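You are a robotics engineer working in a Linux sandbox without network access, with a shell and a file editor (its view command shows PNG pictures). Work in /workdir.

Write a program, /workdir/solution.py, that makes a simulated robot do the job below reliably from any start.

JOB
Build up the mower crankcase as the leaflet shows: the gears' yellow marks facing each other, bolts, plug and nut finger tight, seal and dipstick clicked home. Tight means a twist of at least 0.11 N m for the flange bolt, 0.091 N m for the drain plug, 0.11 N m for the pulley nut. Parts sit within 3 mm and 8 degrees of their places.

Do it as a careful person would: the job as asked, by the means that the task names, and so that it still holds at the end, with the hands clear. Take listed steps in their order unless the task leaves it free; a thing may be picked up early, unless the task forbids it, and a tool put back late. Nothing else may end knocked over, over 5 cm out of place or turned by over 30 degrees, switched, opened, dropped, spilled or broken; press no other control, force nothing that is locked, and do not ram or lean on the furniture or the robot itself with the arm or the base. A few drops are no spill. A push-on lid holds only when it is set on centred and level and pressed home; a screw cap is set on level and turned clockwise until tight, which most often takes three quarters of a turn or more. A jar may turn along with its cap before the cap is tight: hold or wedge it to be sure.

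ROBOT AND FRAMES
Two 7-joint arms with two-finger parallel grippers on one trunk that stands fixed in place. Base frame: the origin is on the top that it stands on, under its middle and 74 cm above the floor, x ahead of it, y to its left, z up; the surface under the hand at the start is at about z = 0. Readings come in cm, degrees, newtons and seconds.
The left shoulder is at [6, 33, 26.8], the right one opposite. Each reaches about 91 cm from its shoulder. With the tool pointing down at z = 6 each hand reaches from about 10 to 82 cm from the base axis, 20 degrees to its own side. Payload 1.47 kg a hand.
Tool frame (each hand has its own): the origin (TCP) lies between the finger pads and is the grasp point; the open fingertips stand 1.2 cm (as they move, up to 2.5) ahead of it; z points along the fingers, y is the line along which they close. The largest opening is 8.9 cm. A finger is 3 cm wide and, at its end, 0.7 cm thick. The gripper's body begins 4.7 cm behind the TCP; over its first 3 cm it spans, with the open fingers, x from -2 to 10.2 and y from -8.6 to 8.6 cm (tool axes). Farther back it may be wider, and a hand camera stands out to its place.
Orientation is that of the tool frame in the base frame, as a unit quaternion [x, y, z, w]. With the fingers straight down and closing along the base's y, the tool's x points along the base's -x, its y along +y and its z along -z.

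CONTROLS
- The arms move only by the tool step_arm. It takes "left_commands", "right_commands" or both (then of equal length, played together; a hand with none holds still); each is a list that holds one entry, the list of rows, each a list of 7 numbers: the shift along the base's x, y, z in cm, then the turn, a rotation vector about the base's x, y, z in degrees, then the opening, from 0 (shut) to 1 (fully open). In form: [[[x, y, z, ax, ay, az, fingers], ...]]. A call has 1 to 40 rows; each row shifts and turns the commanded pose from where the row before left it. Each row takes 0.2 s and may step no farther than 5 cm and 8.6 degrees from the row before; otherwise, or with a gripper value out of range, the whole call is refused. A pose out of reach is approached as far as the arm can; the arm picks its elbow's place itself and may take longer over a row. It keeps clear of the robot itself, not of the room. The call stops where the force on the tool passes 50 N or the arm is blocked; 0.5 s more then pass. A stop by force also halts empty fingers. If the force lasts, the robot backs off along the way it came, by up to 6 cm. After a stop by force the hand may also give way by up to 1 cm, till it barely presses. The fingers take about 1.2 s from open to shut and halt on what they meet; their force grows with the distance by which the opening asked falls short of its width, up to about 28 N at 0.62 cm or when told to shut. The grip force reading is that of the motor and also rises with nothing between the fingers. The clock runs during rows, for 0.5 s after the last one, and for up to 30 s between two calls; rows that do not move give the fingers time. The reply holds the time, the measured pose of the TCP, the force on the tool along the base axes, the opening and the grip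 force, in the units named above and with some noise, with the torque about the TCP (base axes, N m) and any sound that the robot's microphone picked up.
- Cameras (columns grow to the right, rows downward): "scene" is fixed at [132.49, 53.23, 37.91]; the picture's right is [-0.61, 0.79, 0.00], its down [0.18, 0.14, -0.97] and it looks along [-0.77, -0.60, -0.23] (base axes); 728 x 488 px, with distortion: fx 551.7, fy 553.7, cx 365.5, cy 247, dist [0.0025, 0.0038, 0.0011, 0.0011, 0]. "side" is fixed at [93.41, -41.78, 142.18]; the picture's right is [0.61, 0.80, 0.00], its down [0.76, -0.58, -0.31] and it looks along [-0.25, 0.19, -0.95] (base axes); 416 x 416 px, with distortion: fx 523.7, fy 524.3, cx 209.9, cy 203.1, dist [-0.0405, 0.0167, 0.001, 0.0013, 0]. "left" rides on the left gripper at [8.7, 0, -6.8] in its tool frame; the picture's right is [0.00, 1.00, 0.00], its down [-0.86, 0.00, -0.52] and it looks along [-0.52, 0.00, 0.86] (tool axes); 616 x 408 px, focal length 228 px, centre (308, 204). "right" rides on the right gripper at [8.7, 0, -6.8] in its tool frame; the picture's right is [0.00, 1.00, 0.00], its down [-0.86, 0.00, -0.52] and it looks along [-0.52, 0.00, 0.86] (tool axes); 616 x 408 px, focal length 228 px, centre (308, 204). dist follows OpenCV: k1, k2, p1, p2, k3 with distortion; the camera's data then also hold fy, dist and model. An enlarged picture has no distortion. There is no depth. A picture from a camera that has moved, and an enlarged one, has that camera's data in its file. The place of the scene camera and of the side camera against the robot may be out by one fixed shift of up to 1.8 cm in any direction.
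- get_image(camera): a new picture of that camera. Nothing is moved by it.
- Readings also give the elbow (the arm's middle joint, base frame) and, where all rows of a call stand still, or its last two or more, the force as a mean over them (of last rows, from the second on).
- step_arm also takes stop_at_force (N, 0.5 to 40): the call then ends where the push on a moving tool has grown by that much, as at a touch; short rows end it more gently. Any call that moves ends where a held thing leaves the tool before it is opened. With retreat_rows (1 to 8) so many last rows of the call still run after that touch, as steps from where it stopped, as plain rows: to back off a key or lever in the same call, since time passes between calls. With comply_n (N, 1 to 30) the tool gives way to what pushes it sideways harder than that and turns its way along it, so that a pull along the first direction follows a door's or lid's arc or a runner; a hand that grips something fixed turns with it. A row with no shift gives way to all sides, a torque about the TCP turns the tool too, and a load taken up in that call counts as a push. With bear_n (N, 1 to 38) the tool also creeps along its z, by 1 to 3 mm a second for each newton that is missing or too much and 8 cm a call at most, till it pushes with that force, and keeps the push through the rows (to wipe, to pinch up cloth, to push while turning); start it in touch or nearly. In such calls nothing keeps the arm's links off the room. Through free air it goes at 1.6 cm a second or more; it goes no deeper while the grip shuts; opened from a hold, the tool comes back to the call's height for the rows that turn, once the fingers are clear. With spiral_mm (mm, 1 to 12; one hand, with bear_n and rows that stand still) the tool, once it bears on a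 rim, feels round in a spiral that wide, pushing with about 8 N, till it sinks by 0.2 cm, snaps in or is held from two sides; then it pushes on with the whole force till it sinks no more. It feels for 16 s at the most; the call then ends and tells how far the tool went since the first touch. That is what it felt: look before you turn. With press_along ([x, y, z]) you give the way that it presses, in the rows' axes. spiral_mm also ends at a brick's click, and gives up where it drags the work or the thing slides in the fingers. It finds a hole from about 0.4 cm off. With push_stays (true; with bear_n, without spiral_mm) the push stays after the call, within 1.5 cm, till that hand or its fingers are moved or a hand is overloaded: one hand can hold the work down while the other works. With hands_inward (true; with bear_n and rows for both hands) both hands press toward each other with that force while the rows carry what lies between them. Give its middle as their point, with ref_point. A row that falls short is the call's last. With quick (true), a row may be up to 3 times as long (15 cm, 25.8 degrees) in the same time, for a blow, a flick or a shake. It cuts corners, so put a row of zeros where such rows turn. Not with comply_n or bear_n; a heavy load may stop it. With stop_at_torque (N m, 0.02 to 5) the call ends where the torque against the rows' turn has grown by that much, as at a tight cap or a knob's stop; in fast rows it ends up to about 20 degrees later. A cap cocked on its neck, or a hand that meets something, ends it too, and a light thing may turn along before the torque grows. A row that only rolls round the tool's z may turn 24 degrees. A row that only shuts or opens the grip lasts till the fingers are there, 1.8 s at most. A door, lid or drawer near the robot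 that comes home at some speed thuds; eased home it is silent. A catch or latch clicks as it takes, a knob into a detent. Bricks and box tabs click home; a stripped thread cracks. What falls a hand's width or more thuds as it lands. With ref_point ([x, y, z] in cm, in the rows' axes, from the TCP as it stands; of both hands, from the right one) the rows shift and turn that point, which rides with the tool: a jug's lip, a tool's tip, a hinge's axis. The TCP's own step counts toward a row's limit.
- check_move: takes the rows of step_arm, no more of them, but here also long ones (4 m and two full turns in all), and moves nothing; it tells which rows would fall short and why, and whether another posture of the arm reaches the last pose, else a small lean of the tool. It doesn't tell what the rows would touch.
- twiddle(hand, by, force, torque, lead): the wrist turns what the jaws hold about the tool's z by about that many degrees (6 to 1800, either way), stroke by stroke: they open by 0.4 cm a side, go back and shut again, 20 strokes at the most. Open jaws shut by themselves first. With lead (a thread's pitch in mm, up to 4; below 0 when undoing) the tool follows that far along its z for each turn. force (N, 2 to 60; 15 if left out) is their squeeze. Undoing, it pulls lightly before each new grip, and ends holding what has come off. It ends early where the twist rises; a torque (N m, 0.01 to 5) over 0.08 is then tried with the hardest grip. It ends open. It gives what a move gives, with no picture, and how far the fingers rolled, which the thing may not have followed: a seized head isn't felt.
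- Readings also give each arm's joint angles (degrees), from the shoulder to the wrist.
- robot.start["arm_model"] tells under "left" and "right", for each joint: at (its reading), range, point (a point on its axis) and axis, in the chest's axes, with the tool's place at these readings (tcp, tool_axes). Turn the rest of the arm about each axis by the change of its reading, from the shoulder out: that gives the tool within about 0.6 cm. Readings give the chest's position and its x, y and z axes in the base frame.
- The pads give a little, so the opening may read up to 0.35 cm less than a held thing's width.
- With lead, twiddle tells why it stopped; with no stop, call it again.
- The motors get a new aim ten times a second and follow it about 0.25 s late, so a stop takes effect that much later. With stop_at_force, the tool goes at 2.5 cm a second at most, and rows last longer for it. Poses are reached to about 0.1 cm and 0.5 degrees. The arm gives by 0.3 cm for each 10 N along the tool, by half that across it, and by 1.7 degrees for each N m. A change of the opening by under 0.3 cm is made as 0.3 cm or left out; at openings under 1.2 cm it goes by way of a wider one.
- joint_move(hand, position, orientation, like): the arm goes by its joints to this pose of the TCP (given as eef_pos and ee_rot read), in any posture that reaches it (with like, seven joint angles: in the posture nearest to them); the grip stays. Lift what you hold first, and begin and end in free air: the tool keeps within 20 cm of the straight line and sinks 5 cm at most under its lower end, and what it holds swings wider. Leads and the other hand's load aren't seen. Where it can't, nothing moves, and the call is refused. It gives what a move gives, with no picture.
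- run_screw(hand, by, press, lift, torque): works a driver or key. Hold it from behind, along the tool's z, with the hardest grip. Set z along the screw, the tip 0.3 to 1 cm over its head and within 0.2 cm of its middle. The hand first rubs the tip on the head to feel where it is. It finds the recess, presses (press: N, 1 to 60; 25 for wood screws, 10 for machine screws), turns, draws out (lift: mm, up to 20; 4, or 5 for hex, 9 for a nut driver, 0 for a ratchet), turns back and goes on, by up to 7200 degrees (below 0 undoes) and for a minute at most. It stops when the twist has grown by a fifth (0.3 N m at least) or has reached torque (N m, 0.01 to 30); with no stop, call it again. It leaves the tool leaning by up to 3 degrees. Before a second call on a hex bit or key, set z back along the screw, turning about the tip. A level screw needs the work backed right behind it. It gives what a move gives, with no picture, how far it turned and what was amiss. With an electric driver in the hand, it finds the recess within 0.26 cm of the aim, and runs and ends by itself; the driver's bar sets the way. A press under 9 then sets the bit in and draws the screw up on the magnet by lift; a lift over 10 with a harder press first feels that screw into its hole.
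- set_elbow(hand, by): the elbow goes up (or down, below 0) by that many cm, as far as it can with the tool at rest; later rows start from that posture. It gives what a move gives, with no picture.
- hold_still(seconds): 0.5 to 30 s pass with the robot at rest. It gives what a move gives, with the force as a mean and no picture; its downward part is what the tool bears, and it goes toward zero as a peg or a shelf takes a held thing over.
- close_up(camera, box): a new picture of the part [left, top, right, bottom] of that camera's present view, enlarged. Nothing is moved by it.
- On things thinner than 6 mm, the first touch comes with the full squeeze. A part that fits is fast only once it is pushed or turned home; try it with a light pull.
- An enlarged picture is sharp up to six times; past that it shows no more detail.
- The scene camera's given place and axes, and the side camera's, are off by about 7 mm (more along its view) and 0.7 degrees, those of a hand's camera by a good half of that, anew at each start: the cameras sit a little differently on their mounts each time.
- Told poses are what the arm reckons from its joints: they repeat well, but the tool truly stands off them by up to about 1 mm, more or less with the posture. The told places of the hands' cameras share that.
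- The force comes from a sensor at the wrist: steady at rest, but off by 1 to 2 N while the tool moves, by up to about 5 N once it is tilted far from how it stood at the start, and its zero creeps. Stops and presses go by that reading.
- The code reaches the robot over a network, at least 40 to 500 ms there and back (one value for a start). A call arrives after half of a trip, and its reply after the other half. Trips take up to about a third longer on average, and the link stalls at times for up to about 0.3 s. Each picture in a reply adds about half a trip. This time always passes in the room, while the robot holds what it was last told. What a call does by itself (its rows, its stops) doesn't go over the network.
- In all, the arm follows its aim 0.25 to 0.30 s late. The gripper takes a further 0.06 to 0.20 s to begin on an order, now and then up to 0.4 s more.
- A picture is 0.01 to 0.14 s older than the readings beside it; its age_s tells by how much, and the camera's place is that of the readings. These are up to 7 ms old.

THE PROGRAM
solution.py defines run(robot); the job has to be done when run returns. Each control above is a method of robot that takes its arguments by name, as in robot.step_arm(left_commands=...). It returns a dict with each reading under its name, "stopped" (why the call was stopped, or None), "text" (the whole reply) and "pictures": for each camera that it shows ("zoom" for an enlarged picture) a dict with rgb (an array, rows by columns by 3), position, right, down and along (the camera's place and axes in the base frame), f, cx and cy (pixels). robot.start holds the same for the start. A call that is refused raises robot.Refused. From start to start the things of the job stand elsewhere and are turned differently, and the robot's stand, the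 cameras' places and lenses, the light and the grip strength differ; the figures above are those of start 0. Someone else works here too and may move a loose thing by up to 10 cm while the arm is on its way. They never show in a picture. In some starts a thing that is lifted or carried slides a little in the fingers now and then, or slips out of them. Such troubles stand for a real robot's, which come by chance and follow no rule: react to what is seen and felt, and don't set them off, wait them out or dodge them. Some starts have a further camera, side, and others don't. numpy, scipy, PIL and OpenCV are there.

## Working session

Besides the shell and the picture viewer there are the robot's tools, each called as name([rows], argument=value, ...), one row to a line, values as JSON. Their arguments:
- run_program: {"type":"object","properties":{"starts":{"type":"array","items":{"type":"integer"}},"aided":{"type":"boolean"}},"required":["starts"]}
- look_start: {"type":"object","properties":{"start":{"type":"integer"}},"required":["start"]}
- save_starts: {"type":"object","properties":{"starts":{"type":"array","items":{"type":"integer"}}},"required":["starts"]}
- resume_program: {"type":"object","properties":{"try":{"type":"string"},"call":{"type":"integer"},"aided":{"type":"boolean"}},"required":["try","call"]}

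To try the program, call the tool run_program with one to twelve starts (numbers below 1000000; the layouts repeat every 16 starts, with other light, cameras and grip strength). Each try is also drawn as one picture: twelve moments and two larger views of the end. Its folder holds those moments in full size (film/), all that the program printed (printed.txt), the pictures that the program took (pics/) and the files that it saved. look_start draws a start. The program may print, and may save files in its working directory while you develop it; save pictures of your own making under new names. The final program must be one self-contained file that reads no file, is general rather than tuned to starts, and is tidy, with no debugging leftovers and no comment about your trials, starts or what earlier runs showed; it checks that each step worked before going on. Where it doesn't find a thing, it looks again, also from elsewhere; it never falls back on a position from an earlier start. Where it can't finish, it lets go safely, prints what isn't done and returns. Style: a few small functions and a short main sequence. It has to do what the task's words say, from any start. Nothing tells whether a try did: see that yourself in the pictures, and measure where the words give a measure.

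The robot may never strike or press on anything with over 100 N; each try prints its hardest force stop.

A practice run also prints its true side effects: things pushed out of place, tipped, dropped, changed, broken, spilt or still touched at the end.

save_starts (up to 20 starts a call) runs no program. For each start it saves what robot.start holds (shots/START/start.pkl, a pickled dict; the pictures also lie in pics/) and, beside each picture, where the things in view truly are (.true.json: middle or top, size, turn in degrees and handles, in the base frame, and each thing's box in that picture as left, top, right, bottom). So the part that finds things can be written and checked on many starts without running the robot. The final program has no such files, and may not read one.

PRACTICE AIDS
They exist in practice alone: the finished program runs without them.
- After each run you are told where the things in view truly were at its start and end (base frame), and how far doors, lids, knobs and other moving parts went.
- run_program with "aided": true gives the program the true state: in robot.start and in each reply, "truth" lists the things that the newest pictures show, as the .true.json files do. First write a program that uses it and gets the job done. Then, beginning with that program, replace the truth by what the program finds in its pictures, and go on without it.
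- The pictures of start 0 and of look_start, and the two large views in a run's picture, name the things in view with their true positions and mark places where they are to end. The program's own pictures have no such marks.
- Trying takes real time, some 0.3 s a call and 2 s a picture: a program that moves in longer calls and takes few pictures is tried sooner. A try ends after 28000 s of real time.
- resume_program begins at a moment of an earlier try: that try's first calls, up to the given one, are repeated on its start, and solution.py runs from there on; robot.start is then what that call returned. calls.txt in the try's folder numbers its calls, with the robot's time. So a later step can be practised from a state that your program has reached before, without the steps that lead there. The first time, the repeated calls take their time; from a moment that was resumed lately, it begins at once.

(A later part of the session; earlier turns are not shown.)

```bash
cd /workdir; cat src/c_models.py
```

```text
# ---------------------------------------------------------------- the case and its parts
# Places are given in the case's frame: under its middle, at the height of the table.

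BOARD, RIM = 1.0, 9.48
LID = RIM + 0.2
CRANK, CAM_BORE, GOVERNOR_PIN = (0, -1.85), (0, 3.55), (0, -5.45)
CRANK_STEPS = [(1.4, 7.63), (1.1, 9.4), (1.0, 13.5), (0.8, 15.5), (0.5, 17.15)]
BOLT_HOLES = [(5.1, 8.46), (-5.1, -8.46), (5.1, -8.46), (-5.1, 8.46)]
DOWEL_HOLES = [(-6.05, -4.0), (6.05, 4.0)]
DIPSTICK_HOLE, DRAIN_HOLE = (2.9, -5.95), (2.2, 5.15)


def rounded_box(x, y, radius, z):
    angles = np.radians([90 * k + a for k in range(5) for a in (0, 30, 60, 90)][:17])
    corners = np.repeat([(1, 1), (-1, 1), (-1, -1), (1, -1), (1, 1)], 4, 0)[:17] * [x - radius, y - radius]
    return np.c_[corners + radius * np.c_[np.cos(angles), np.sin(angles)], np.full(17, z)]


def joint_face(z):
    """The outline that case, gasket and cover share: a rounded box with six eyes."""
    lines = [[(-2.5, 8.77 * s, z), (2.5, 8.77 * s, z)] for s in (1, -1)]
    lines += [[(5.42 * s, -5.9 * s, z), (5.42 * s, 3.1 * s, z)] for s in (1, -1)]
    for x, y in BOLT_HOLES + DOWEL_HOLES:
        corner = (x, y) in BOLT_HOLES
        eye = ring(1.1 if corner else 1.04, z, x, y)[1:]
        lines += [ring(0.45 if corner else 0.55, z, x, y),
                  np.roll(eye, 230 - 2 * round(heading((x, 0.6 * y * corner))), 0)[:460]]
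    return lines


def teeth(count, root, tooth_at):
    """Cross-section of a gear of radius 1 with a tooth at the angle tooth_at."""
    def section(angle):
        phase = np.abs(wrap((np.degrees(angle) - tooth_at) * count / 360, 1))
        return np.interp(phase, (0.035, 0.175, 0.25), (1, (1 + root) / 2, root))
    return section


def rod(*profile, section=None):
    return [(0, profile[0][1]), *profile, (0, profile[-1][1])], section


def tube(*profile):
    return profile, None


class Part:
    """A kind of part. Its frame has the origin under it and stands as it is built in.

    rests: the tilts in which it may lie about. period: the turn about z after which its shape looks
    the same (0 if it is round). mark: a spot of yellow paint. flat: the edge of a D-shaped hole.
    """

    def __init__(self, name, colour, shape, rests=(0,), period=0, count=1, mark=None, flat=None, pieces=None):
        self.name, self.colour, self.shape, self.count = name, colour, shape, count
        self.rests, self.period, self.mark, self.flat = rests, period, mark, flat
        self.pieces = pieces or shape.pieces
        self.points = np.vstack(self.pieces)
        self.height, self.radius = self.points[:, 2].max(), norm(self.points[:, :2]).max()
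        self.middle, self.flip = np.array([0, 0, self.height / 2]), shift(z=self.height) @ turn(X, 180)

    def attitudes(self, rest):
        """Ways to lie on a level top at this tilt, with the middle over the origin."""
        upright = rest % 180 == 0
        step = np.clip(30 / self.radius, 4, 20) if upright else 15
        for angle in np.arange(0, max(self.period, 1) if upright else 360, step):
            pose = turn(Z, angle) @ turn(Y, rest) @ shift(*-self.middle)
            yield shift(z=-carry(pose, self.points)[:, 2].min()) @ pose


def slab(lines, bottom=0.0):
    points = np.vstack([dotted(line, 0.7)[:, :3] for line in lines])
    return np.vstack([points, points * [1, 1, 0] + bottom * Z])


def eyes(z):
    return [slab([ring(1.1, z, *hole)]) for hole in BOLT_HOLES + DOWEL_HOLES]


def band(z):
    """Convex pieces that together make up the gasket."""
    outer, inner = rounded_box(5.42, 8.77, 2.87, z), rounded_box(4.7, 8.05, 2.15, z)
    return [slab([outer[k:k + 3], inner[k:k + 3]]) for k in range(15)] + eyes(z)


CASE = Shape(lines=[*joint_face(RIM), rounded_box(4.7, 8.05, 2.15, RIM)], spacing=0.2)
CRANK_GEAR = Part('crank gear', 'grey', Shape(
    rod((1.97, 0), (1.97, 0.98), section=teeth(16, 0.77, 90)), rod((1.45, 0.98), (1.45, 1.8)),
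    lines=[ring(1.16, 1.8)], bore=1.15), period=22.5, mark=(0, 1.33, 1.85))
CAMSHAFT = Part('camshaft', 'grey', Shape(
    rod((3.8, 2.7), (3.8, 3.62), section=teeth(32, 0.875, 95.625)),
    rod((0.7, 3.62), (0.7, 5.72), (0.52, 6.0)), rod((0.52, 0), (0.7, 0.28), (0.7, 2.7)),
    lines=[ring(2.9, 3.62), ring(1.1, 3.62)], spacing=0.15), rests=(0, 41), period=11.25, mark=(0, -2.2, 3.62))
GOVERNOR_GEAR = Part('governor gear', 'grey', Shape(
    rod((1.97, 0), (1.97, 0.92), section=teeth(16, 0.77, 101.25)), rod((1.22, 0.92), (1.22, 1.37)),
    lines=[ring(0.84, 1.39), ring(0.335, 1.39)]), period=22.5)
SPOOL = Part('governor spool', 'red', Shape(
    rod((0.9, 0), (0.9, 0.15), (0.62, 0.15), (0.62, 1.68), (0.52, 1.8)), spacing=0.08), rests=(0, 99, 180))
THRUST_WASHER = Part('thrust washer', 'orange', Shape(tube((0.98, 0), (1.7, 0), (1.7, 0.19), (0.98, 0.19))))
BEARING = Part('bearing', 'blue', Shape(
    tube((0.98, 0), (2.0, 0), (2.0, 1.1), (1.92, 1.2), (1.03, 1.2), (0.98, 1.1)),
    lines=[ring(1.67, 1.2), ring(1.27, 1.2)]))
DOWEL = Part('dowel', 'steel', Shape(
    rod((0.37, 0), (0.5, 0.14), (0.5, 2.26), (0.37, 2.4)), spacing=0.08), rests=(0, 65, 90), count=2)
GASKET = Part('gasket', 'green', Shape(
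    lines=[*joint_face(0.2), rounded_box(4.7, 8.05, 2.15, 0.2)], spacing=0.2), period=180, pieces=band(0.2))
BOSSES = [ring(2.2, 3.1, *CRANK), ring(0.85, 2.1, *DIPSTICK_HOLE), ring(0.93, 2.35, *DRAIN_HOLE)]
COVER = Part('cover', 'grey', Shape(lines=[
    *joint_face(1.6), *BOSSES, ring(1.74, 3.1, *CRANK), ring(0.54, 2.1, *DIPSTICK_HOLE),
    ring(0.57, 2.35, *DRAIN_HOLE)], spacing=0.2),
    period=360, pieces=[slab([rounded_box(5.42, 8.77, 2.87, 1.6)]), *eyes(1.6), *(slab([boss], 1.6) for boss in BOSSES)])
BOLT = Part('bolt', 'steel', Shape(
    rod((0.3, 0), (0.38, 0.1), (0.38, 2.58), (0.9, 2.58), (0.9, 2.71)),
    rod((0.652, 2.71), (0.652, 3.61), (0.575, 3.7), section=hexagon), spacing=0.1),
    rests=(0, 55, 78, 100, 180), period=60, count=4)
SEAL = Part('seal', 'red', Shape(tube(
    (0.96, 0.1), (1.06, 0), (1.5, 0), (1.6, 0.1), (1.6, 0.9), (1.5, 1.0), (1.06, 1.0), (0.96, 0.9))), rests=(0, 35))
DIPSTICK = Part('dipstick', 'yellow', Shape(rod(
    (0.11, 0), (0.2, 0.1), (0.2, 3.33), (0.34, 3.33), (0.47, 3.47), (0.47, 4.04), (1.0, 4.04), (1.0, 5.67),
    (0.8, 5.8)), spacing=0.1), rests=(0, 90))
PLUG = Part('drain plug', 'yellow', Shape(
    rod((0.355, 0), (0.47, 0.12), (0.47, 0.9), (1.0, 0.9), (1.0, 1.02)),
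    rod((0.8, 1.02), (0.8, 2.1), section=hexagon), spacing=0.1), rests=(0, 98, 180), period=60)
PULLEY = Part('pulley', 'grey', Shape(
    rod((2.7, 0), (2.7, 0.18), (1.9, 0.8), (1.9, 1.2), (2.7, 1.82), (2.7, 2.0)), lines=[ring(0.84, 2.0)], bore=0.8),
    flat=Shape(lines=[[(-0.5, y, z), (0.5, y, z)] for y, z in ((-0.67, 2.0), (-0.6, 1.92))], spacing=0.03))
PULLEY_WASHER = Part('pulley washer', 'grey', Shape(tube((0.57, 0), (1.48, 0), (1.48, 0.3), (0.57, 0.3))))
NUT = Part('nut', 'steel', Shape(
    rod((0.82, 0), (0.82, 1.1), section=hexagon), lines=[ring(0.61, 1.1), ring(0.61, 0)], bore=0.53, spacing=0.08),
    rests=(0, 30, 90), period=60)
LARGE = [CAMSHAFT, BEARING, PULLEY, CRANK_GEAR, GOVERNOR_GEAR, DIPSTICK, PLUG, SEAL, SPOOL, THRUST_WASHER,
         PULLEY_WASHER]
SMALL = [BOLT, NUT, DOWEL]
KIT = [part for part in [GASKET, COVER, *LARGE, *SMALL] for _ in range(part.count)]

# The fittings of the kit's board, as boxes: middle x, middle y, half length, half width, top.
CASE_BOXES = [(0, 0, 6.2, 9.6, RIM), (0, 0, 7.1, 5.1, RIM), (-9.2, -1.85, 3.2, 3.6, 8.3), (*CRANK, 1, 1, 17.2)]
FITTINGS = [(0, 0, 16, 41, BOARD), (0, 0, 7.5, 11, 1.8), (5, 17.5, 1.15, 1.15, 5.0), (9.5, -25, 1.3, 1.3, 2.5),
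            (13, 24.5, 1.15, 1.15, 2.2), (7, -39, 0.3, 0.3, 2.2), (5, -16.5, 0.85, 0.85, 2.1),
            (5, -16.5, 1.9, 0.25, 1.9), (5, 33, 0.45, 0.45, 2.3), (5, 33, 1.7, 0.25, 1.9),
            *[(13, y, 1.15, 1.15, 1.8) for y in (-9, -4)], *[(-8, y, 6.3, 0.35, 2.0) for y in (-22, -33)],
            *[(13, y, 0.95, 0.95, 3.55) for y in (2, 7.5, 13, 18.5)]]
TABLE_FRONT, LEAFLET_FRONT = 69.5, 31.0
```

```bash
cd /workdir; cat src/d_search.py src/e_hand.py
```

```text
# ---------------------------------------------------------------- finding things in pictures

class Thing:
    """One part, its pose and how well that suits the pictures."""

    def __init__(self, part, pose, score=1.0):
        self.part, self.pose, self.score = part, pose, score
        self.vague = False

    @property
    def middle(self):
        return carry(self.pose, self.part.middle)

    @property
    def points(self):
        return carry(self.pose, self.part.points)

    @property
    def span(self):
        """The heights of its lowest and its highest point."""
        return np.percentile(self.points[:, 2], (0, 100))

    @property
    def on_case(self):
        return self.middle[2] > 5.7

    def overlaps(self, other):
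        return norm((self.middle - other.middle)[:2]) < 0.5 + min(self.part.radius, other.part.radius)

    def gap_to(self, other):
        """From this thing's middle to the other's nearest point, seen from above."""
        return norm((other.points - self.middle)[:, :2]).min()

    def same(self, other):
        """Whether the other thing, which is well seen, is what was taken for this one."""
        return self.gap_to(other) < 0.6 if self.vague else self.part is other.part and self.overlaps(other)


CAMERA = frame([8.66, 0, -6.8], np.array([[0, 1, 0], [-0.856, 0, -0.517], [-0.517, 0, 0.856]]).T)


def calibrate(views, case):
    """The camera's true place on the hand, the case's pose and the error left, in pixels."""
    points = CASE.marks[::10, :3]
    seen = [view.project(carry(fit(CASE, case, [view], (.8, .8, .8, .5, .5, .5), searches=2)[0], points))
            for _, view in views]

    def errors(x):
        for tool, view in views:
            view.pose = tool @ nudge(CAMERA, x[:6])
        placed = carry(nudge(case, np.r_[x[6:8], 0, 0, 0, x[8]]), points)
        return np.ravel([view.project(placed) - pixels for (_, view), pixels in zip(views, seen)])

    x = optimize.least_squares(errors, np.zeros(9)).x
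    return nudge(CAMERA, x[:6]), nudge(case, np.r_[x[6:8], 0, 0, 0, x[8]]), errors(x).std()


def scan(shape, poses, view, reach, step):
    """Each pose slid sideways, by up to reach, to where its edges match best; the best come first."""
    slides = np.mgrid[-reach:reach + 1e-6:step, -reach:reach + 1e-6:step, 0:1].reshape(3, -1).T
    slack = round(0.6 * step * view.f / norm(poses[0][:3, 3] - view.pose[:3, 3]))
    fields, found = view.fields(max(slack, 1)), []
    for pose in poses:
        points, _, normals = view.trace(shape, pose)
        if len(points) > 20:
            some = np.linspace(0, len(points) - 1, min(len(points), 120)).astype(int)
            bins = np.round(np.arctan2(normals[some, 1], normals[some, 0]) * 8 / np.pi).astype(int) % 8
            u, v = np.moveaxis(view.project(points[some] + slides[:, None]) + 0.5, -1, 0).astype(int)
            merit = fields[bins, v.clip(0, fields.shape[1] - 1), u.clip(0, fields.shape[2] - 1)].mean(1)
            found.append((merit.max(), shift(*slides[merit.argmax()]) @ pose))
    return [pose for _, pose in sorted(found, key=lambda entry: -entry[0])]


def tints(view):
    """Logarithm of red over green and of blue over green for every pixel."""
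    level = np.log(cv2.GaussianBlur(view.rgb.astype('f4'), (0, 0), 1) + 8)
    return level[..., ::2] - level[..., 1:2]


def colours(view):
    """Masks of the parts' colours, judged against the tint of the wooden board."""
    tint = tints(view) - view.wood
    wooden = ((tint > (-0.1, -0.2)) & (tint < (0.2, 0.07))).all(-1) & on_board(view.case, view.plane(BOARD))
    red, blue = np.moveaxis(tint - (np.median(tint[wooden], 0) if wooden.mean() > 0.05 else 0), -1, 0)
    grey = (blue > 0.11) & (blue < 0.45) & (red > -0.24) & (red < 0.2)
    return {'grey': grey, 'steel': grey & (view.rgb[..., 1] > 32), 'blue': blue > 0.45,
            'red': (red > 0.38) & (blue > -0.35), 'orange': (red > 0.15) & (blue < -0.2) & (red > -0.6 * blue),
            'yellow': (blue < -0.5) & (red < 0.45), 'green': (red < -0.25) & (blue < 0.4)}


def box_corners(x, y, half_x, half_y, top):
    return np.array(list(itertools.product((x - half_x, x + half_x), (y - half_y, y + half_y), (0, top))))


def on_board(case, points):
    return (np.abs(carry(inv(case), points)[..., :2]) < FITTINGS[0][2:4]).all(-1)


def yellowness(part, pose, views):
    """How yellow the views are, at most, where the part's mark should be."""
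    spot = carry(pose, part.mark)[None]
    seen = [view.sample(view.rgb, view.project(spot)[None])[0, 0] + 8.0 for view in views if view.shows(spot)[0]]
    return max((np.log(green / blue) for _, green, blue in seen), default=0.0)


def orient(part, pose, views):
    """The pose turned about the part's axis so that its flats or its mark lie as in the views."""
    if part.mark:
        turns, merit = np.arange(0, 360, part.period), lambda turned: yellowness(part, turned, views)
    elif part.flat:
        turns, merit = np.arange(0, 360, 2), lambda turned: match(part.flat, turned, views)
    else:
        turns, merit = range(0, 60 if part.period == 60 else 1, 8), lambda turned: match(part.shape, turned, views)
    return max((pose @ turn(Z, angle) for angle in turns), key=merit)


def guesses(part, spots, floor, view):
    """Likely poses of a part whose patch in the view covers these spots."""
    middle = spots.mean(0)
    spread, ways = np.linalg.eigh(np.cov(spots[:, :2].T))
    place = shift(*cv2.minEnclosingCircle(np.float32(spots[:, :2]))[0], floor)
    slender = part.height > 3 * part.radius
    for rest in part.rests:
        poses = [place @ attitude for attitude in part.attitudes(rest)]
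        if slender and rest % 180:
            for way in (ways[:, 1], -ways[:, 1]) if spread[1] > 1.5 * spread[0] else ():
                yield place @ turn(Z, heading(way)) @ next(part.attitudes(rest))
        else:
            reach = 0.5 + 0.3 * norm(spots - middle).max()
            yield from scan(part.shape, poses, view, reach, 0.08 + 0.05 * reach)[:2]


def coverage(part, pose, view, patch):
    """How well (0 to 1) the part would cover a patch of the picture and little else."""
    body = view.silhouette(carry(pose, part.points))
    if part.shape.solids:
        rows, columns = np.nonzero(body)
        behind = view.ray(np.c_[columns, rows], carry(pose, part.points)[:, 2].min())
        body[rows, columns] = part.shape.hides(carry(inv(pose), behind), carry(inv(pose), view.pose[:3, 3]))
    shared = (body & patch).sum()
    return shared / patch.sum() * (shared / (body.sum() + 1)) ** 0.3


def patches(view, mask):
    """Each patch of the mask as its pixels, their convex hull and the radius (cm) of the circle round it."""
    scale = view.f / view.pose[2, 3] / 1.1
    mask = cv2.morphologyEx(mask.astype('u1'), cv2.MORPH_OPEN, np.ones((3, 3)))
    mask = cv2.morphologyEx(mask, cv2.MORPH_CLOSE, np.ones((int(0.35 * scale) | 1,) * 2))
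    for outline in cv2.findContours(mask, cv2.RETR_EXTERNAL, cv2.CHAIN_APPROX_SIMPLE)[0]:
        if cv2.contourArea(cv2.convexHull(outline)) > 0.25 * scale ** 2:
            hull = cv2.fillConvexPoly(np.zeros_like(mask), cv2.convexHull(outline), 1) > 0
            yield hull & (mask > 0), hull, cv2.minEnclosingCircle(outline)[1] / scale


def candidates(part, views, mask, case, *likely):
    """The Things of this kind that the patches of the mask, which belongs to the first view, may be."""
    view, lean = views[0], 30 / (part.shape.size + 1)
    for pixels, hull, radius in patches(view, mask):
        if not 0.5 * part.radius < radius < 0.9 * part.shape.size:
            continue
        patch = hull if part in (GASKET, COVER, BEARING) else pixels
        half = min(part.height / 2, part.radius)
        floor = BOARD * on_board(case, view.ray(np.argwhere(patch).mean(0)[::-1], BOARD + half))
        spots = view.ray(np.argwhere(patch)[:, ::-1], floor + half)
        for pose in [*likely, *guesses(part, spots, floor, view)]:
            pose = fit(part.shape, orient(part, pose, views), views, (.25, .25, .4, lean, lean, lean))[0]
            if part.period == 60:
                pose = fit(part.shape, orient(part, pose, views), views, (.1, .1, .2, 4, 4, 4))[0]
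            pose = orient(part, pose, views) if part.mark or part.flat else pose
            score = match(part.shape, pose, views) * coverage(part, pose, view, patch)
            sunk = carry(pose, part.points)[:, 2].min() < floor - 0.8
            if sunk or part.mark and yellowness(part, pose, views) < 0.7:
                score *= 0.6
            yield Thing(part, pose, score * view.shows(carry(pose, part.points)).mean())


def hunt(thing, views):
    """The ways in which the thing may lie near its place, judged by edges alone."""
    part, poses = thing.part, [thing.pose]
    for rest in {*part.rests, 15, 30, 50}:
        attitudes = [shift(*thing.middle[:2], thing.points[:, 2].min()) @ way for way in part.attitudes(rest)]
        poses += scan(part.shape, attitudes, views[0], 1.6, 0.12)[:2]
    for pose in poses:
        pose = fit(part.shape, pose, views, (.15, .15, 1.0, 7, 7, 7), searches=2)[0]
        pose, score = fit(part.shape, orient(part, pose, views), views, (.1, .1, .2, 3, 3, 3))
        yield Thing(part, orient(part, pose, views) if part.mark or part.flat else pose, score)


def level(thing, views):
    """Sets a thing that stands nearly level quite level, unless the views speak against it."""
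    shape, pose = thing.part.shape, thing.pose
    spin = np.degrees(np.cross(pose[:3, 2], Z)) * np.sign(pose[2, 2])
    if norm(spin) < 12:
        upright = shift(*thing.middle) @ turn(spin) @ shift(*-thing.middle) @ pose
        upright, score = fit(shape, upright, views, (.05, .05, .1, 0, 0, 1))
        thing.pose = upright if score > match(shape, pose, views) - 0.02 else pose


def changes(before, view):
    """Mask of what looks different in two views of the case from nearly the same place."""
    old = before.sample(before.rgb, before.project(view.plane(RIM)))
    new, old = (cv2.GaussianBlur(np.log(rgb.astype('f4') + 25), (0, 0), 1) for rgb in (view.rgb, old))
    new -= np.median(new - old, (0, 1))
    beyond = np.maximum(new - cv2.dilate(old, np.ones((3, 3))), cv2.erode(old, np.ones((3, 3))) - new)
    return beyond.max(2) > 0.12


def free_colours(view, case, known):
    """The colour masks without the case, the known things and what lies beyond the table."""
    ahead = view.plane(0)[..., 0]
    free = (ahead < TABLE_FRONT + 1) & (ahead > LEAFLET_FRONT - 5) & (view.blind == 0)
    for box in CASE_BOXES:
        free &= ~view.silhouette(carry(case, box_corners(*box)), 2)
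    for thing in known:
        if thing.part is not GASKET:
            free &= ~view.silhouette(thing.points, 2)
    masks = {name: mask & free for name, mask in colours(view).items()}
    masks['green'] &= on_board(case, view.plane(BOARD))
    return masks


def inventory(views, case, wanted):
    """The wanted parts that the views show. Small steel parts are only noted, each as a standing bolt."""
    things = []
    for group in ([GASKET, COVER], LARGE):
        masks = [free_colours(view, case, things) for view in views]
        seen = [thing for part in group if part in wanted for view, mask in zip(views, masks)
                for thing in candidates(part, [view], mask[part.colour], case)]
        for thing in sorted(seen, key=lambda thing: -thing.score):
            if thing.score > 0.3 and not any(thing.part is other.part or thing.overlaps(other) for other in things):
                things.append(thing)
    spots = []
    for view in views:
        for pixels, _, radius in patches(view, free_colours(view, case, things)['steel']):
            place = view.ray(np.argwhere(pixels).mean(0)[::-1], 2.0) * [1, 1, 0]
            sharpness = view.fields(2)[:, pixels & ~ndimage.binary_erosion(pixels)].max(0).mean()
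            if radius < 4 and sharpness > 0.4:
                spots.append(Thing(BOLT, shift(*place), 0.35 * float(sharpness)))
    for spot in sorted(spots, key=lambda spot: -spot.score):
        if not any(spot.overlaps(other) for other in things):
            spot.vague = True
            things.append(spot)
    return things


# ---------------------------------------------------------------- hands and the room they need

FULL_GAP = 8.88


class Failure(Exception):
    """A step did not work; the message tells what was seen or felt."""


class Slip(Failure):
    """A part has left the fingers on its way."""


class Refusal(Failure):
    """The robot has refused a call."""


class OutOfSight(Failure):
    """No camera can be brought to see a place."""


def fingertip(gap):
    """How far the fingertips stand ahead of the TCP at this opening."""
    return 5.5 * np.sqrt(1 - ((gap - 1.79) / 11) ** 2) - 3.0


def skin(x, y, z, spacing):
    """Points on the faces of the box with these ranges."""
    axes = [np.linspace(low, high, int(np.ceil(abs(high - low) / spacing)) + 1) for low, high in (x, y, z)]
    grid = np.stack(np.meshgrid(*axes, indexing='ij'), -1)
    outer = np.ones(grid.shape[:3], bool)
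    outer[1:-1, 1:-1, 1:-1] = False
    return grid[outer]


PAD = np.vstack([skin((-1.25, 1.25), (0, 0.7), (-0.3, 0), 0.3), skin((-1.55, 1.55), (0, 0.7), (-3.9, -0.3), 0.35)])
FINGER = [PAD, skin((-0.9, 0.9), (0.7, 1.15), (-3.9, -0.9), 0.5), skin((-1.5, 1.5), (0.1, 1.7), (-5.2, -3.9), 0.6),
          skin((-1.5, 1.5), (0.1, 3.4), (-6.0, -5.2), 0.7), skin((-1.0, 1.0), (0.1, 4.4), (-8.0, -6.0), 0.8)]
BODY = np.vstack([skin((-2.3, 3.6), (-5.3, 5.3), (-8, -4.6), 0.8), skin((-6, 5), (-5.3, 5.3), (-28, -7.8), 1.5),
                  skin((7.5, 12), (-2.6, 2.6), (-11, -5.8), 1.0)])


def fingers(gap):
    """The pieces of both fingers, as points in the tool's frame."""
    return [(piece + [0, gap / 2, fingertip(gap)]) * [1, side, 1] for side in (1, -1) for piece in FINGER]


def gripper(*gaps):
    return np.vstack([BODY, *(piece for gap in gaps for piece in fingers(gap))])


class Relief:
    """Height of whatever stands at each spot round the case."""
    CELL, CORNER = 0.1, np.array([-45, -75])

    def __init__(self, case):
        self.to_case = inv(case)
        x, y = np.mgrid[:800, :1500] * self.CELL + self.CORNER[:, None, None]
        self.height = np.clip((LEAFLET_FRONT + 1 - case[0, 3] - x) * 2.5, 0, 30) * (np.abs(y + case[1, 3]) < 28)
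        self.height = self.height.astype('f4')
        for box in FITTINGS + CASE_BOXES[2:3]:
            self.add(box_corners(*box))
        self.add(rounded_box(5.42, 8.77, 2.87, RIM))
        self.add(rounded_box(4.7, 8.05, 2.15, 6.0), replace=True)
        self.add(box_corners(-3, CRANK[1], 2, 0.7, 7.0))
        for centre, steps in [*[(hole, [(1.1, RIM)]) for hole in BOLT_HOLES + DOWEL_HOLES],
                              (CRANK, [(3.2, 7.0), *CRANK_STEPS]), (GOVERNOR_PIN, [(0.8, 7.6), (0.3, 10.25)])]:
            for radius, top in steps:
                self.add(ring(radius, top, *centre))

    def add(self, points, replace=False):
        """Raises the convex hull of the points (in the case's frame) to the highest of them."""
        cells = np.int32((points[:, 1::-1] - self.CORNER[::-1]) / self.CELL + 0.5)
        (left, top), (right, bottom) = cells.min(0).clip(0), cells.max(0).clip(0) + 1
        height = self.height[top:bottom, left:right]
        inside = cv2.fillConvexPoly(np.zeros(height.shape, 'u1'), cv2.convexHull(cells - np.int32([left, top])), 1) > 0
        height[inside] = np.maximum(height[inside] * (not replace), points[:, 2].max())

    def with_parts(self, things):
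        """A copy in which these things stand too."""
        relief = copy.copy(self)
        relief.height = self.height.copy()
        for thing in things:
            for piece in thing.part.pieces:
                relief.add(carry(self.to_case @ thing.pose, piece))
        return relief

    def above(self, points):
        """How high each of the points (in the base frame) is above what stands there."""
        x, y, z = np.moveaxis(carry(self.to_case, points) - [*self.CORNER, 0], -1, 0)
        return z - self.height[np.int32(x / self.CELL + 0.5).clip(0, 799), np.int32(y / self.CELL + 0.5).clip(0, 1499)]

    def clearance(self, pose, points):
        return self.above(carry(pose, points)).min()

    def leeway(self, pose, points):
        """How far, up to 0.8, the points at this pose may stray sideways and stay clear; below 0 if they touch."""
        free, points = -1, carry(pose, points)
        for reach in (0, 0.1, 0.2, 0.35, 0.55, 0.8):
            if any(self.above(points + reach * way).min() < 0.05 for way in (X, Y, -X, -Y)):
                break
            free = reach
        return free

    def hidden(self, thing, eye):
        """The share of the thing's upper half that cannot be seen from eye."""
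        tops = thing.points[thing.points[:, 2] > thing.middle[2]][::3]
        return (self.above(np.linspace(tops, eye[None], 60)[3:]) < 0).any(0).mean()

    def grown(self, margin):
        """A copy in which everything is wider by this margin, or narrower if it is below 0."""
        relief, kernel = copy.copy(self), np.ones((2 * round(abs(margin) / self.CELL) + 1,) * 2)
        relief.height = (cv2.dilate if margin > 0 else cv2.erode)(self.height, kernel)
        return relief


def downward(position, yaw, pitch=0.0):
    """Tool pose with the fingers down; at yaw 0 the camera is on the robot's side."""
    return shift(*position) @ turn(Z, yaw) @ turn(Y, 180 + pitch)


def strides(start, goal, pace):
    """Equal rows, of pace cm at most, that lead from one pose to the other."""
    step = offset(start, goal)
    count = int(max(norm(step[:3]) / pace, norm(step[3:]) / 8)) + 1
    return [step / count] * count


class Hand:
    """One arm with its gripper and camera."""

    def __init__(self, robot, name, readings):
        self.robot, self.name, self.readings = robot, name, readings
        self.side = 1 if name == 'left' else -1
        self.model = {key: np.array(value) for key, value in robot.start['arm_model'][name].items()}
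        self.aim, self.opening = self.pose, FULL_GAP
        self.camera, self.case, self.wood = CAMERA, None, None
        self.load, self.source, self.snapped = None, None, False

    @property
    def pose(self):
        return frame(self.reading('eef_pos'), Rotation.from_quat(self.reading('ee_rot')).as_matrix())

    @property
    def gap(self):
        return float(self.reading('finger_gap'))

    @property
    def held(self):
        """The pose of the held part."""
        return self.pose @ self.load.pose

    def outward(self, point):
        """The level direction from the shoulder to a point."""
        return unit((point - self.model['point'][0]) * [1, 1, 0])

    def reading(self, key):
        return np.array(self.readings[f'{self.name}_{key}'])

    def call(self, control, **arguments):
        try:
            reply = getattr(self.robot, control)(**arguments)
        except self.robot.Refused as refusal:
            raise Refusal(refusal) from refusal
        self.readings.update(reply)
        self.snapped |= 'snap' in reply['text']
        if self.load and 'left the tool' in (reply['stopped'] or ''):
            name, self.load, self.aim = self.load.part.name, None, self.pose
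            raise Slip(f'the {name} slipped out of the fingers')
        return reply

    def forward(self, joints):
        """The tool's pose, and a point and the axis of each joint, at these joint angles."""
        chain, points, axes = shift(*self.robot.start['chest position']), [], []
        for point, axis, angle in zip(self.model['point'], self.model['axis'], joints - self.model['at']):
            points.append(carry(chain, point))
            axes.append(chain[:3, :3] @ axis)
            spin = turn(unit(axis), angle)
            chain = chain @ shift(*(point - spin[:3, :3] @ point)) @ spin
        return chain @ frame(self.model['tcp'], self.model['tool_axes'].T), np.array(points), np.array(axes)

    def joints_for(self, pose):
        """Joint angles that reach the pose with the elbow high and off the leaflet, or None."""
        bearing = heading(pose[:2, 3] - 20 * pose[:2, 2] - self.model['point'][0, :2])
        joints = np.array([-self.side * bearing, 20, 0, 85, 0, 75, 0])
        joints[6] = self.side * wrap(heading(self.forward(joints)[0][:3, 1]) - heading(pose[:3, 1])) * -1
        for _ in range(25):
            reached, points, axes = self.forward(joints)
            error = offset(reached, pose) * [1, 1, 1, 0.35, 0.35, 0.35]
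            if np.abs(error).max() < 0.03:
                joints[6] = wrap(joints[6])
                fits = joints[1] < (58.5 if joints[0] > -8 else 75) and joints[3] > 28 and abs(joints[6]) < 168
                return joints if fits and -90 < joints[5] < 170 and abs(joints[4]) < 165 else None
            slopes = np.vstack([np.cross(axes, reached[:3, 3] - points).T, 20 * axes.T]) * [1, 1, 0, 1, 1, 1, 1]
            step = np.degrees(slopes.T @ np.linalg.solve(slopes @ slopes.T + np.eye(6), error))
            joints = joints + step / max(1, np.abs(step).max() / 25)
        return None

    def points(self):
        """The gripper and what it holds, as points in the tool's frame."""
        return np.vstack([gripper(self.gap), *([self.load.points] if self.load else [])])

    def rows(self, rows, **options):
        """Plays rows of shifts and turns; tells why the call stopped, if it did."""
        for first in range(0, len(rows), 40):
            commands = [[*map(float, row), float(self.opening / FULL_GAP)] for row in rows[first:first + 40]]
            stopped = self.call('step_arm', **{f'{self.name}_commands': [commands]}, **options)['stopped']
            if stopped or 'bear_n' in options:
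                self.aim = self.pose
                return stopped
            for row in commands:
                self.aim = nudge(self.aim, row[:6])
        return None

    def move(self, goal, pace=4.0, rest=1, **options):
        """Straight to the goal, pace cm a row; tells why the call stopped, if it did."""
        return self.rows(strides(self.aim, goal, pace) + [np.zeros(6)] * rest, **options)

    def go(self, goal, pace=4.0, rest=1):
        stopped = self.move(goal, pace, rest)
        if 'left the tool' in (stopped or ''):
            stopped = self.move(goal, pace, rest)
        if stopped:
            raise Failure(f'the {self.name} arm stopped: {stopped}')

    def feel(self, goal, pace=0.45, force=6):
        """Slowly to the goal or to the first touch; tells how far from the goal it ended."""
        self.aim = self.pose
        self.move(goal, pace, stop_at_force=force)
        return norm(offset(self.pose, goal)[:3])

    def sink(self, distance, force=6):
        """Straight down by this far, or until it pushes with this force."""
        self.feel(shift(z=-distance) @ self.pose, 0.2, force)

    def push(self, distance, force):
        """Down by this far with up to this force, allowing for the arm, which gives way upwards and outwards."""
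        step = (distance + 0.03 * force) * Z + 0.007 * force * self.outward(self.pose[:3, 3])
        self.aim = self.pose
        self.move(shift(*-step) @ self.pose, 0.15, **({'stop_at_force': force} if force <= 40 else {}))

    def rise(self, distance, pace=1.5):
        self.go(shift(z=distance) @ self.aim, pace, rest=0)

    def grip(self, opening):
        self.opening = float(np.clip(opening, 0, FULL_GAP))
        if self.rows([np.zeros(6)]):
            self.rows([np.zeros(6)])

    def back_off(self, distance):
        self.go(self.aim @ shift(z=-distance), 1.5, rest=0)

    def swing(self, goal, joints):
        """To the goal by the joints or, where that is refused, straight."""
        quaternion = Rotation.from_matrix(goal[:3, :3]).as_quat()
        try:
            stopped = self.call('joint_move', hand=self.name, position=goal[:3, 3].tolist(),
                                orientation=quaternion.tolist(), like=joints.tolist())['stopped']
            self.aim = self.pose if stopped else goal
        except Refusal:
            stopped = self.move(goal, rest=0)
        if stopped:
            raise Failure(f'the {self.name} arm stopped: {stopped}')

    def raised(self, pose, level, relief):
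        """The pose lifted to this level, aslant if it is else out of reach, and the joints for it; or None."""
        for slant in (0, 0.3, 0.6):
            step = max(level - pose[2, 3], 0) * (Z - slant * self.outward(pose[:3, 3]))
            joints = self.joints_for(shift(*step) @ pose)
            way = (shift(*share * step) @ pose for share in np.linspace(0, 1, 12) if slant)
            if joints is not None and all(relief.clearance(at, self.points()) > 0 for at in way):
                return shift(*step) @ pose, joints
        return None

    def travel(self, goal, relief):
        """To the goal through free air: up as far as needed, across, and down."""
        points, now, relief = self.points(), self.aim, relief.grown(0.8)
        ends = [(now, self.reading('joint angles')), (goal, self.joints_for(goal))]
        for level in np.arange(min(now[2, 3], goal[2, 3]), 45, 2.0) if ends[1][1] is not None else ():
            ends = [self.raised(pose, level, relief) or last for pose, last in zip((now, goal), ends)]
            (start, first), (end, last) = ends
            sweep = np.abs(last - first).max()
            postures = np.linspace(first, last, int(sweep / 110) + 2)
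            stops = [start, *(self.forward(joints)[0] for joints in postures[1:-1]), end]
            arcs = (self.forward(joints)[0] for joints in np.linspace(first, last, 40))
            chords = (nudge(a, share * offset(a, b))
                      for a, b in zip(stops, stops[1:]) for share in np.linspace(0, 1, 20))
            if all(relief.clearance(pose, points) > 1.0 for pose in itertools.chain(arcs, chords)):
                if start[2, 3] > now[2, 3] + 0.05:
                    self.go(start, rest=0)
                for stop, joints in zip(stops[1:], postures[1:]):
                    self.swing(stop, joints) if sweep > 20 else self.go(stop, rest=0)
                return self.go(goal)
        raise Failure(f'the {self.name} arm finds no free way')

    def look(self, points=None, margin=0.6):
        """A picture from this hand, enlarged round the points (base frame) if any are given."""
        pose = self.pose @ self.camera
        if points is None:
            view = View(self.call('get_image', camera=self.name)['pictures'][self.name], pose)
        else:
            whole = self.robot.start['pictures'][self.name]
            local, size = carry(inv(pose), points), np.array(whole['rgb'].shape[1::-1])
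            pixels = [whole['cx'], whole['cy']] + whole['f'] * local[:, :2] / local[:, 2:].clip(1)
            half = np.maximum(np.ptp(pixels, axis=0) / 2 + margin * whole['f'] / local[:, 2].min(), size / 12)
            middle = np.clip((pixels.min(0) + pixels.max(0)) / 2, size / 12, size * 11 / 12)
            box = np.int32(np.clip([middle - half, middle + half], 0, size)).ravel().tolist()
            view = View(self.call('close_up', camera=self.name, box=box)['pictures']['zoom'], pose)
        for piece in fingers(self.gap):
            view.blind |= view.silhouette(carry(self.pose, piece), 2)
        view.wood, view.case = self.wood, self.case
        return view
```

```bash
cd /workdir; cat src/f_bench.py src/g_grasps.py
```

```text
# ---------------------------------------------------------------- the bench

class Bench:
    """Both hands, the case, the parts that lie about and those that are built in."""

    def __init__(self, robot):
        readings = dict(robot.start)
        self.hands = [Hand(robot, name, readings) for name in ('left', 'right')]
        self.case, self.loose, self.built, self.tried = shift(50), [], [], []
        self.ground, self.strays, self.before = Relief(self.case), itertools.cycle((0, -3, 1.5)), None

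    @property
    def holder(self):
        """The hand that holds a part, if any."""
        return next((hand for hand in self.hands if hand.load), None)

    def relief(self, without=None):
        return self.ground.with_parts(thing for thing in self.loose + self.built if thing is not without)

    def setbacks(self, pose):
        """What it costs to reach again for a place where a grasp has failed."""
        return 1.5 * sum(norm(pose[:3, 3] - other[:3, 3]) < 1 and np.vdot(pose[:3, :3], other[:3, :3]) > 2.88
                         for other in self.tried)

    def other(self, hand):
        return self.hands[hand is self.hands[0]]

    def park(self, hand):
        if hand.aim[1, 3] * hand.side < 47 or hand.aim[2, 3] < 25:
            hand.travel(downward((44, 48 * hand.side, 30), 180), self.relief())

    def bring(self, hand, goal):
        """Takes the hand to the goal after the other one has made room."""
        self.park(self.other(hand))
        relief = self.relief()
        for stop in self.detour(hand, goal, relief) if hand.load and hand.load.part.radius < 4 else ():
            hand.travel(stop, relief)
        hand.travel(goal, relief)

    def detour(self, hand, goal, relief):
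        """Poses on the way to the goal that keep a held part from passing over more of the case than it must."""
        start, end = (carry(inv(self.case) @ pose, hand.load.middle)[:2] for pose in (hand.aim, goal))
        corners = list(itertools.product((-9, 9), (-13, 13)))
        gates = [(-9, end[1]), (9, end[1]), (end[0], -13), (end[0], 13)]
        poses = {place: shift(*self.case[:3, :3] @ [*(place - end), 2]) @ goal for place in corners + gates}
        toll = {place: 1 + 3 * strain(hand, pose) + 99 * (relief.clearance(pose, hand.points()) < 1.5)
                for place, pose in poses.items()}

        def cost(way):
            line = dotted([start, *way, end], 0.5)[:, :2]
            return 0.5 * (np.abs(line) < (6.5, 10)).all(1).sum() + 0.06 * len(line) + sum(map(toll.get, way))
        ways = [(), *((place,) for place in poses), *itertools.product(corners, gates)]
        return [poses[place] for place in min(ways, key=cost)]

    def sight(self, hand, place):
        """The case's pose as it shows round this place from where the hand now stands."""
        top = ([Thing(Part('case', '', CASE, pieces=[CASE.marks[:, :3]]), self.case)]
               + [thing for thing in self.built if thing.part in (GASKET, COVER)])[-1]
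        near = carry(top.pose, top.part.shape.marks[:, :3])
        view = hand.look(near[np.argsort(norm((near - place)[:, :2]))[:len(near) // 3]], 0.3)
        if hand.load:
            view.blind |= view.silhouette(carry(hand.pose, hand.load.points), 3)
        expected = hand.case @ inv(self.case) @ top.pose
        seen, score = fit(top.part.shape, expected, [view], (.1, .1, .02, 0, 0, .1), shift(*place))
        return seen @ inv(expected) @ hand.case if score > 0.4 else hand.case

    def get_bearings(self):
        """Finds the case and, on it, how each camera really sits on its hand."""
        for hand in self.hands:
            for x, y, z in ((44, 5, 32), (41, -3, 35), (47, 10, 30)):
                self.bring(hand, downward((x, y * hand.side, z), 180, 15))
                view = hand.look(box_corners(50, 0, 12, 24, 0) + RIM * Z)
                case = scan(CASE, [shift(50) @ turn(Z, yaw) for yaw in range(-12, 13, 3)], view, 16, 0.3)[0]
                views = [(hand.pose, view)]
                for place, yaw in (((0, 0, 24), 90), ((0, 0, 24), 270), ((-3, 20 * hand.side, 28), 180)):
                    self.bring(hand, downward(carry(case, place), yaw))
                    views.append((hand.pose, hand.look(carry(case, CASE.marks[:, :3]), 1.5)))
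                camera, case, error = calibrate(views, case)
                if error < 1.5:
                    break
            else:
                raise Failure('the crankcase was not found')
            hand.camera, hand.case, self.case, self.ground = camera, case, case, Relief(case)

    def survey(self):
        """Looks the whole board over, each time from other places, and notes where the loose parts lie."""
        views, board = [], carry(self.case, np.mgrid[-15:16, -40:41, 1:2].reshape(3, -1).T)
        stray = next(self.strays)
        for hand in sorted(self.hands, key=lambda hand: abs(hand.aim[1, 3])):
            tiles = []
            for x, y in ((11, 11), (-8, 11), (-8, 35), (10, 35)):
                middle = carry(self.case, (x + stray, (y + stray) * hand.side, 0))
                self.bring(hand, downward(middle + (-7, 0, 32), 180, 15))
                tiles.append(hand.look(box_corners(*middle[:2], 12, 15, 0), 0))
            wood = [view.sample(tints(view), view.project(board[view.shows(board)])[None])[0] for view in tiles]
            for view in tiles:
                view.wood = hand.wood = np.median(np.vstack(wood), 0)
            views += tiles
        wanted = [part for part in KIT if sum(thing.part is part for thing in self.built) < part.count]
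        self.loose = [thing for thing in self.loose if thing.on_case] + inventory(views, self.case, wanted)

    def overview(self, hand):
        """A picture of the whole case, always from the same place."""
        hand.grip(2)
        self.bring(hand, downward(carry(self.case, (-8, 0, 30)), 180, 15))
        return hand.look(carry(self.case, box_corners(-2.5, 0, 10, 10, 0) + RIM * Z))

    def memorise(self):
        """Keeps a picture of the case as it is now."""
        hand = min(self.hands, key=lambda hand: abs(hand.aim[1, 3]))
        self.before = hand, self.overview(hand)

    def fallen(self, part):
        """What has turned up on the case since it was memorised, taken to be this part, or None."""
        hand, before = self.before
        view = self.overview(hand)
        within = np.any([view.silhouette(carry(self.case, box_corners(*box))) for box in CASE_BOXES], 0)
        found = [pixels for pixels, _, radius in patches(view, changes(before, view) & within) if radius > 0.6]
        if not found:
            return None
        middle, _ = cv2.minEnclosingCircle(np.float32(np.argwhere(max(found, key=np.sum))[:, ::-1]))
        sight = np.array([view.ray(middle, z) for z in np.arange(RIM + 7, 5, -0.1)])
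        relief = self.ground.with_parts(self.built)
        return Thing(part, shift(*sight[np.argmax(relief.above(sight) < 0)]), float(part in SMALL))

    def viewpoints(self, thing):
        """A hand and two poses for it, from which its camera sees the thing from above and aslant."""
        relief, around, heights = self.relief(), self.relief(thing), np.arange(6, 25, 2) + 1.5 * thing.part.radius
        for limit, height, hiding, lean in itertools.product((0.5, 9), heights, (0.1, 0.4), (0, 15)):
            for hand in sorted(self.hands, key=lambda hand: -hand.side * thing.middle[1]):
                now, points = heading(-hand.aim[:3, 0]), gripper(hand.gap)
                leaning = shift(*thing.middle) @ turn(np.cross(hand.outward(thing.middle), Z), lean)
                for yaw in sorted(range(0, 360, 30), key=lambda yaw: abs(wrap(yaw - now))):
                    aslant = leaning @ downward(height * Z, yaw)
                    poses = [aslant @ turn(Y, 10) @ shift(-8), aslant]
                    if all(around.hidden(thing, (pose @ hand.camera)[:3, 3]) < hiding
                           and relief.clearance(pose, points) > 2 and strain(hand, pose) < limit for pose in poses):
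                        return hand, poses
        raise OutOfSight(f'no hand gets near the {thing.part.name}')

    def regard(self, thing, margin):
        """Two close views of the thing, and the hand that took them."""
        hand, poses = self.viewpoints(thing)
        views = []
        for pose in poses:
            self.bring(hand, pose)
            views.append(hand.look(thing.points, margin))
        return hand, views

    def inspect(self, thing):
        """Replaces a loose thing by what a close look from two sides shows round it; gives what is at its place."""
        try:
            hand, views = self.regard(thing, 2.5)
        except OutOfSight:
            return None
        finally:
            self.loose.remove(thing)
        if thing.on_case:
            seen = [found for found in hunt(thing, views) if found.score > 0.45]
        else:
            masks = free_colours(views[0], self.case, [other for other in self.loose if other.part not in SMALL])
            seen = [found for part in (SMALL if thing.part in SMALL else [thing.part])
                    for found in candidates(part, views, masks[part.colour], hand.case, thing.pose)]
        away = {found: norm((found.middle - thing.middle)[:2]) for found in seen}
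        seen.sort(key=lambda found: 0.03 * away[found] + 0.05 * (tilt(found.pose) > 150) - found.score)
        kept = [found for found in seen if away[found] < 2.5 and found.score > 0.33][:1]
        for found in seen if thing.part in SMALL and not thing.on_case else ():
            if found.score > 0.45 and not any(found.overlaps(other) or found.gap_to(other) < 0.5 for other in kept):
                kept.append(found)
        for found in kept:
            level(found, views)
        self.loose = [other for other in self.loose if not any(map(other.same, kept))] + kept
        return kept[0] if kept and away[kept[0]] < 2.5 else None

    def promise(self, thing):
        """How much is to be hoped from going for this thing next."""
        return thing.score - 0.5 * sum(norm(pose[:3, 3] - thing.middle) < 5 for pose in self.tried)

    def find(self, part):
        """A loose part of this kind, freshly seen, with its neighbours known."""
        for _ in range(3):
            for _ in range(12):
                likely = [thing for thing in self.loose if (part in SMALL if thing.vague else thing.part is part)]
                found = likely and self.inspect(max(likely, key=self.promise))
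                if found and found.part is part:
                    for other in [other for other in self.loose if other.vague and other.gap_to(found) < 2.5]:
                        if other in self.loose:
                            self.inspect(other)
                    return min((thing for thing in self.loose if thing.part is part and not thing.vague),
                               key=lambda thing: norm(thing.middle - found.middle))
            self.survey()
            self.loose += filter(None, [self.fallen(part)])
        raise Failure(f'the {part.name} is nowhere to be seen')


# ---------------------------------------------------------------- grasps

class Grasp:
    """Where the tool stands in a part's frame, the width that it closes on, and how poor a hold that is."""

    def __init__(self, tool, width, cost=0.0):
        self.tool, self.width, self.cost = tool, width, cost


ROUND, FLATS = range(0, 360, 15), range(0, 360, 60)
# From above: the width, the lowest and the highest place for the fingertips, and the tool's yaws.
HANDLES = {
    CRANK_GEAR: (2.9, 1.1, 1.3, ROUND), CAMSHAFT: (1.4, 4.2, 4.8, ROUND), SPOOL: (1.24, 0.5, 1.0, ROUND),
    GOVERNOR_GEAR: (3.9, 0.25, 0.5, np.arange(0, 360, 22.5)), THRUST_WASHER: (3.4, -0.3, 0, ROUND),
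    BEARING: (4.0, 0.6, 0.75, ROUND), DOWEL: (1.0, 1.5, 1.8, ROUND), COVER: (4.4, 2.0, 2.3, (0, 180)),
    BOLT: (1.3, 2.9, 3.05, FLATS), SEAL: (3.2, 0.4, 0.55, ROUND), DIPSTICK: (2.0, 4.5, 5.0, ROUND),
    PLUG: (1.6, 1.25, 1.5, FLATS), PULLEY: (5.4, 0.15, 1.3, ROUND), PULLEY_WASHER: (2.96, -0.2, 0, ROUND),
    NUT: (1.64, 0.3, 0.55, FLATS)}
# By the lower end, which leaves the top to the other hand: the width and how far up the pads may come.
STEMS = {BOLT: (0.76, 2.45), DOWEL: (1.0, 1.2), DIPSTICK: (0.4, 3.25), PLUG: (0.94, 0.78), SPOOL: (1.8, 0.7)}


def top_grasps(part):
    width, lowest, highest, yaws = HANDLES[part]
    for yaw, share in itertools.product(yaws, (0, 0.5, 1)):
        tips = lowest + share * (highest - lowest)
        yield Grasp(downward((*(CRANK if part is COVER else (0, 0)), tips + fingertip(width)), yaw), width, 0.6 * share)


def stem_grasps(thing):
    """Grasps by the lower end of a part that lies on its side, with its top away from the camera, or on its head."""
    width, station = STEMS[thing.part]
    for flip in [np.eye(4)] + [thing.part.flip] * (thing.part is DOWEL):
        pose = thing.pose @ flip
        lean = tilt(pose)
        for yaw in ROUND if lean > 150 else ():
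            yield Grasp(flip @ turn(Z, yaw) @ shift(z=station - fingertip(width)), width)
        for angle, roll, depth in itertools.product({max(lean, 72), 72, 81, 90, 100, 110}, (0, -10, 10, -22, 22),
                                                    (0.8, 0.6, 0.45, 0.3, 0.2)):
            margin = 1.55 + thing.part.radius * abs(np.tan(np.radians(angle - 90)))
            if abs(angle - lean) < 35 and angle < 115:
                tool = downward((0, 0, station), heading(-pose[2, :2]) + roll, -angle)
                yield Grasp(flip @ tool @ shift(margin, 0, depth - fingertip(width)), width,
                            0.01 * (abs(angle - 90) + abs(roll)) + 0.005 * abs(angle - lean) + 0.25 / depth)


def pinch(thing, tool):
    """The grasp that pads with their tips at this pose would get on two spots that face each other, or None."""
    within = inv(tool) @ thing.pose
    local = carry(within, thing.part.points)
    held = local[(np.abs(local[:, 0]) < 1.55) & (local[:, 2] < 0.35)]
    if len(held) < 10:
        return None
    one, other = (held[side * held[:, 1] > (side * held[:, 1]).max() - 0.04].mean(0) for side in (1, -1))
    (x, y, z), (dx, width, dz) = (one + other) / 2, one - other
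    lever, skew = norm(carry(within, thing.part.middle) - (x, y, z)), np.hypot(dx, dz) / (width + 1e-6)
    if not (skew < 0.3 and 0.3 < width < 7.3 and abs(x) < 1.1 and z < -0.17 and lever < 1.8):
        return None
    cost = 0.01 * (180 - tilt(tool)) + 0.2 * (abs(x) + lever) - 0.15 / z + 3 * skew
    return Grasp(inv(within) @ shift(0, y, -fingertip(width)), width, cost)


def loose_grasps(thing):
    """Any grasps from above that are good enough to lay a part elsewhere; a lying pin is taken across or endwise."""
    lying, (lowest, top) = thing.part in STEMS and 45 < tilt(thing.pose) < 135, thing.span
    for yaw, roll, pitch in itertools.product(range(0, 360, 90 if lying else 15),
                                              (0, -12, 12, -24, 24) if lying else (0,), (0, -12, 12, -24, 24)):
        track = shift(*thing.middle[:2]) @ turn(Z, heading(thing.pose[:3, 2]) + yaw)
        tool = turn(Y, 180 + pitch) @ turn(X, roll)
        for slide, height in itertools.product(np.arange(-2.8, 2.9, 0.4), np.arange(lowest + 0.13, top - 0.4, 0.25)[-6:]):
            grasp = pinch(thing, track @ shift(slide, 0, height + 1.25 * np.abs(tool[2, :2]).sum()) @ tool)
            if grasp:
                yield grasp


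def strain(hand, pose):
    """How awkward it is for the arm to stand here and a little higher; infinite if it cannot."""
    joints = hand.joints_for(pose)
    if joints is None or hand.joints_for(shift(z=5) @ pose) is None:
        return np.inf
    sunk = max(joints[1] - 44 - 0.25 * max(joints[0], 20), 0) * (joints[0] > 0)
    return 0.02 * max(joints[1] - 45, 0) + 0.12 * sunk + 0.002 * abs(joints[6]) + 0.02 * max(abs(joints[6]) - 150, 0)


def pick_options(bench, thing, grasps):
    """The grasps that have room round the thing, each with a hand and an opening, the best first."""
    relief, options = bench.relief(thing), []
    for grasp in grasps:
        pose = shift(z=0.2 * (thing.part.height < 0.35)) @ thing.pose @ grasp.tool
        for spare in (1.4, 0.9, 0.5):
            room = relief.leeway(pose, gripper(grasp.width + spare, grasp.width)) if tilt(pose) > 130 else -1
            if room >= 0:
                cost = grasp.cost + 0.12 / (min(room, spare / 2) + 0.04) + bench.setbacks(pose)
                options.append((cost, grasp, grasp.width + spare))
    best = {}
    for cost, grasp, opening in sorted(options, key=lambda option: option[0]):
        best.setdefault(grasp, (cost, opening))
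    options = [(cost + strain(hand, thing.pose @ grasp.tool), hand, grasp, opening)
               for grasp, (cost, opening) in itertools.islice(best.items(), 80) for hand in bench.hands]
    return sorted((option for option in options if option[0] < np.inf), key=lambda option: option[0])


def placing(bench, hand, seat, grasp):
    """The best way for this hand to seat a part held so: its cost, the part's pose, and how far it has to drop."""
    relief, points, options = bench.relief().grown(0.1), gripper(grasp.width + 0.6, grasp.width), []
    for pose in seat.poses(hand.case):
        tool = pose @ grasp.tool
        drop = max(0.1 - relief.clearance(tool, points), 0)
        if drop < seat.drop:
            room = relief.leeway(shift(z=drop) @ tool, points)
            options.append((drop + 0.1 / (room + 0.1) + strain(hand, shift(z=drop) @ tool), pose, drop))
    return min(options, key=lambda option: option[0], default=(np.inf, None, 0))
```

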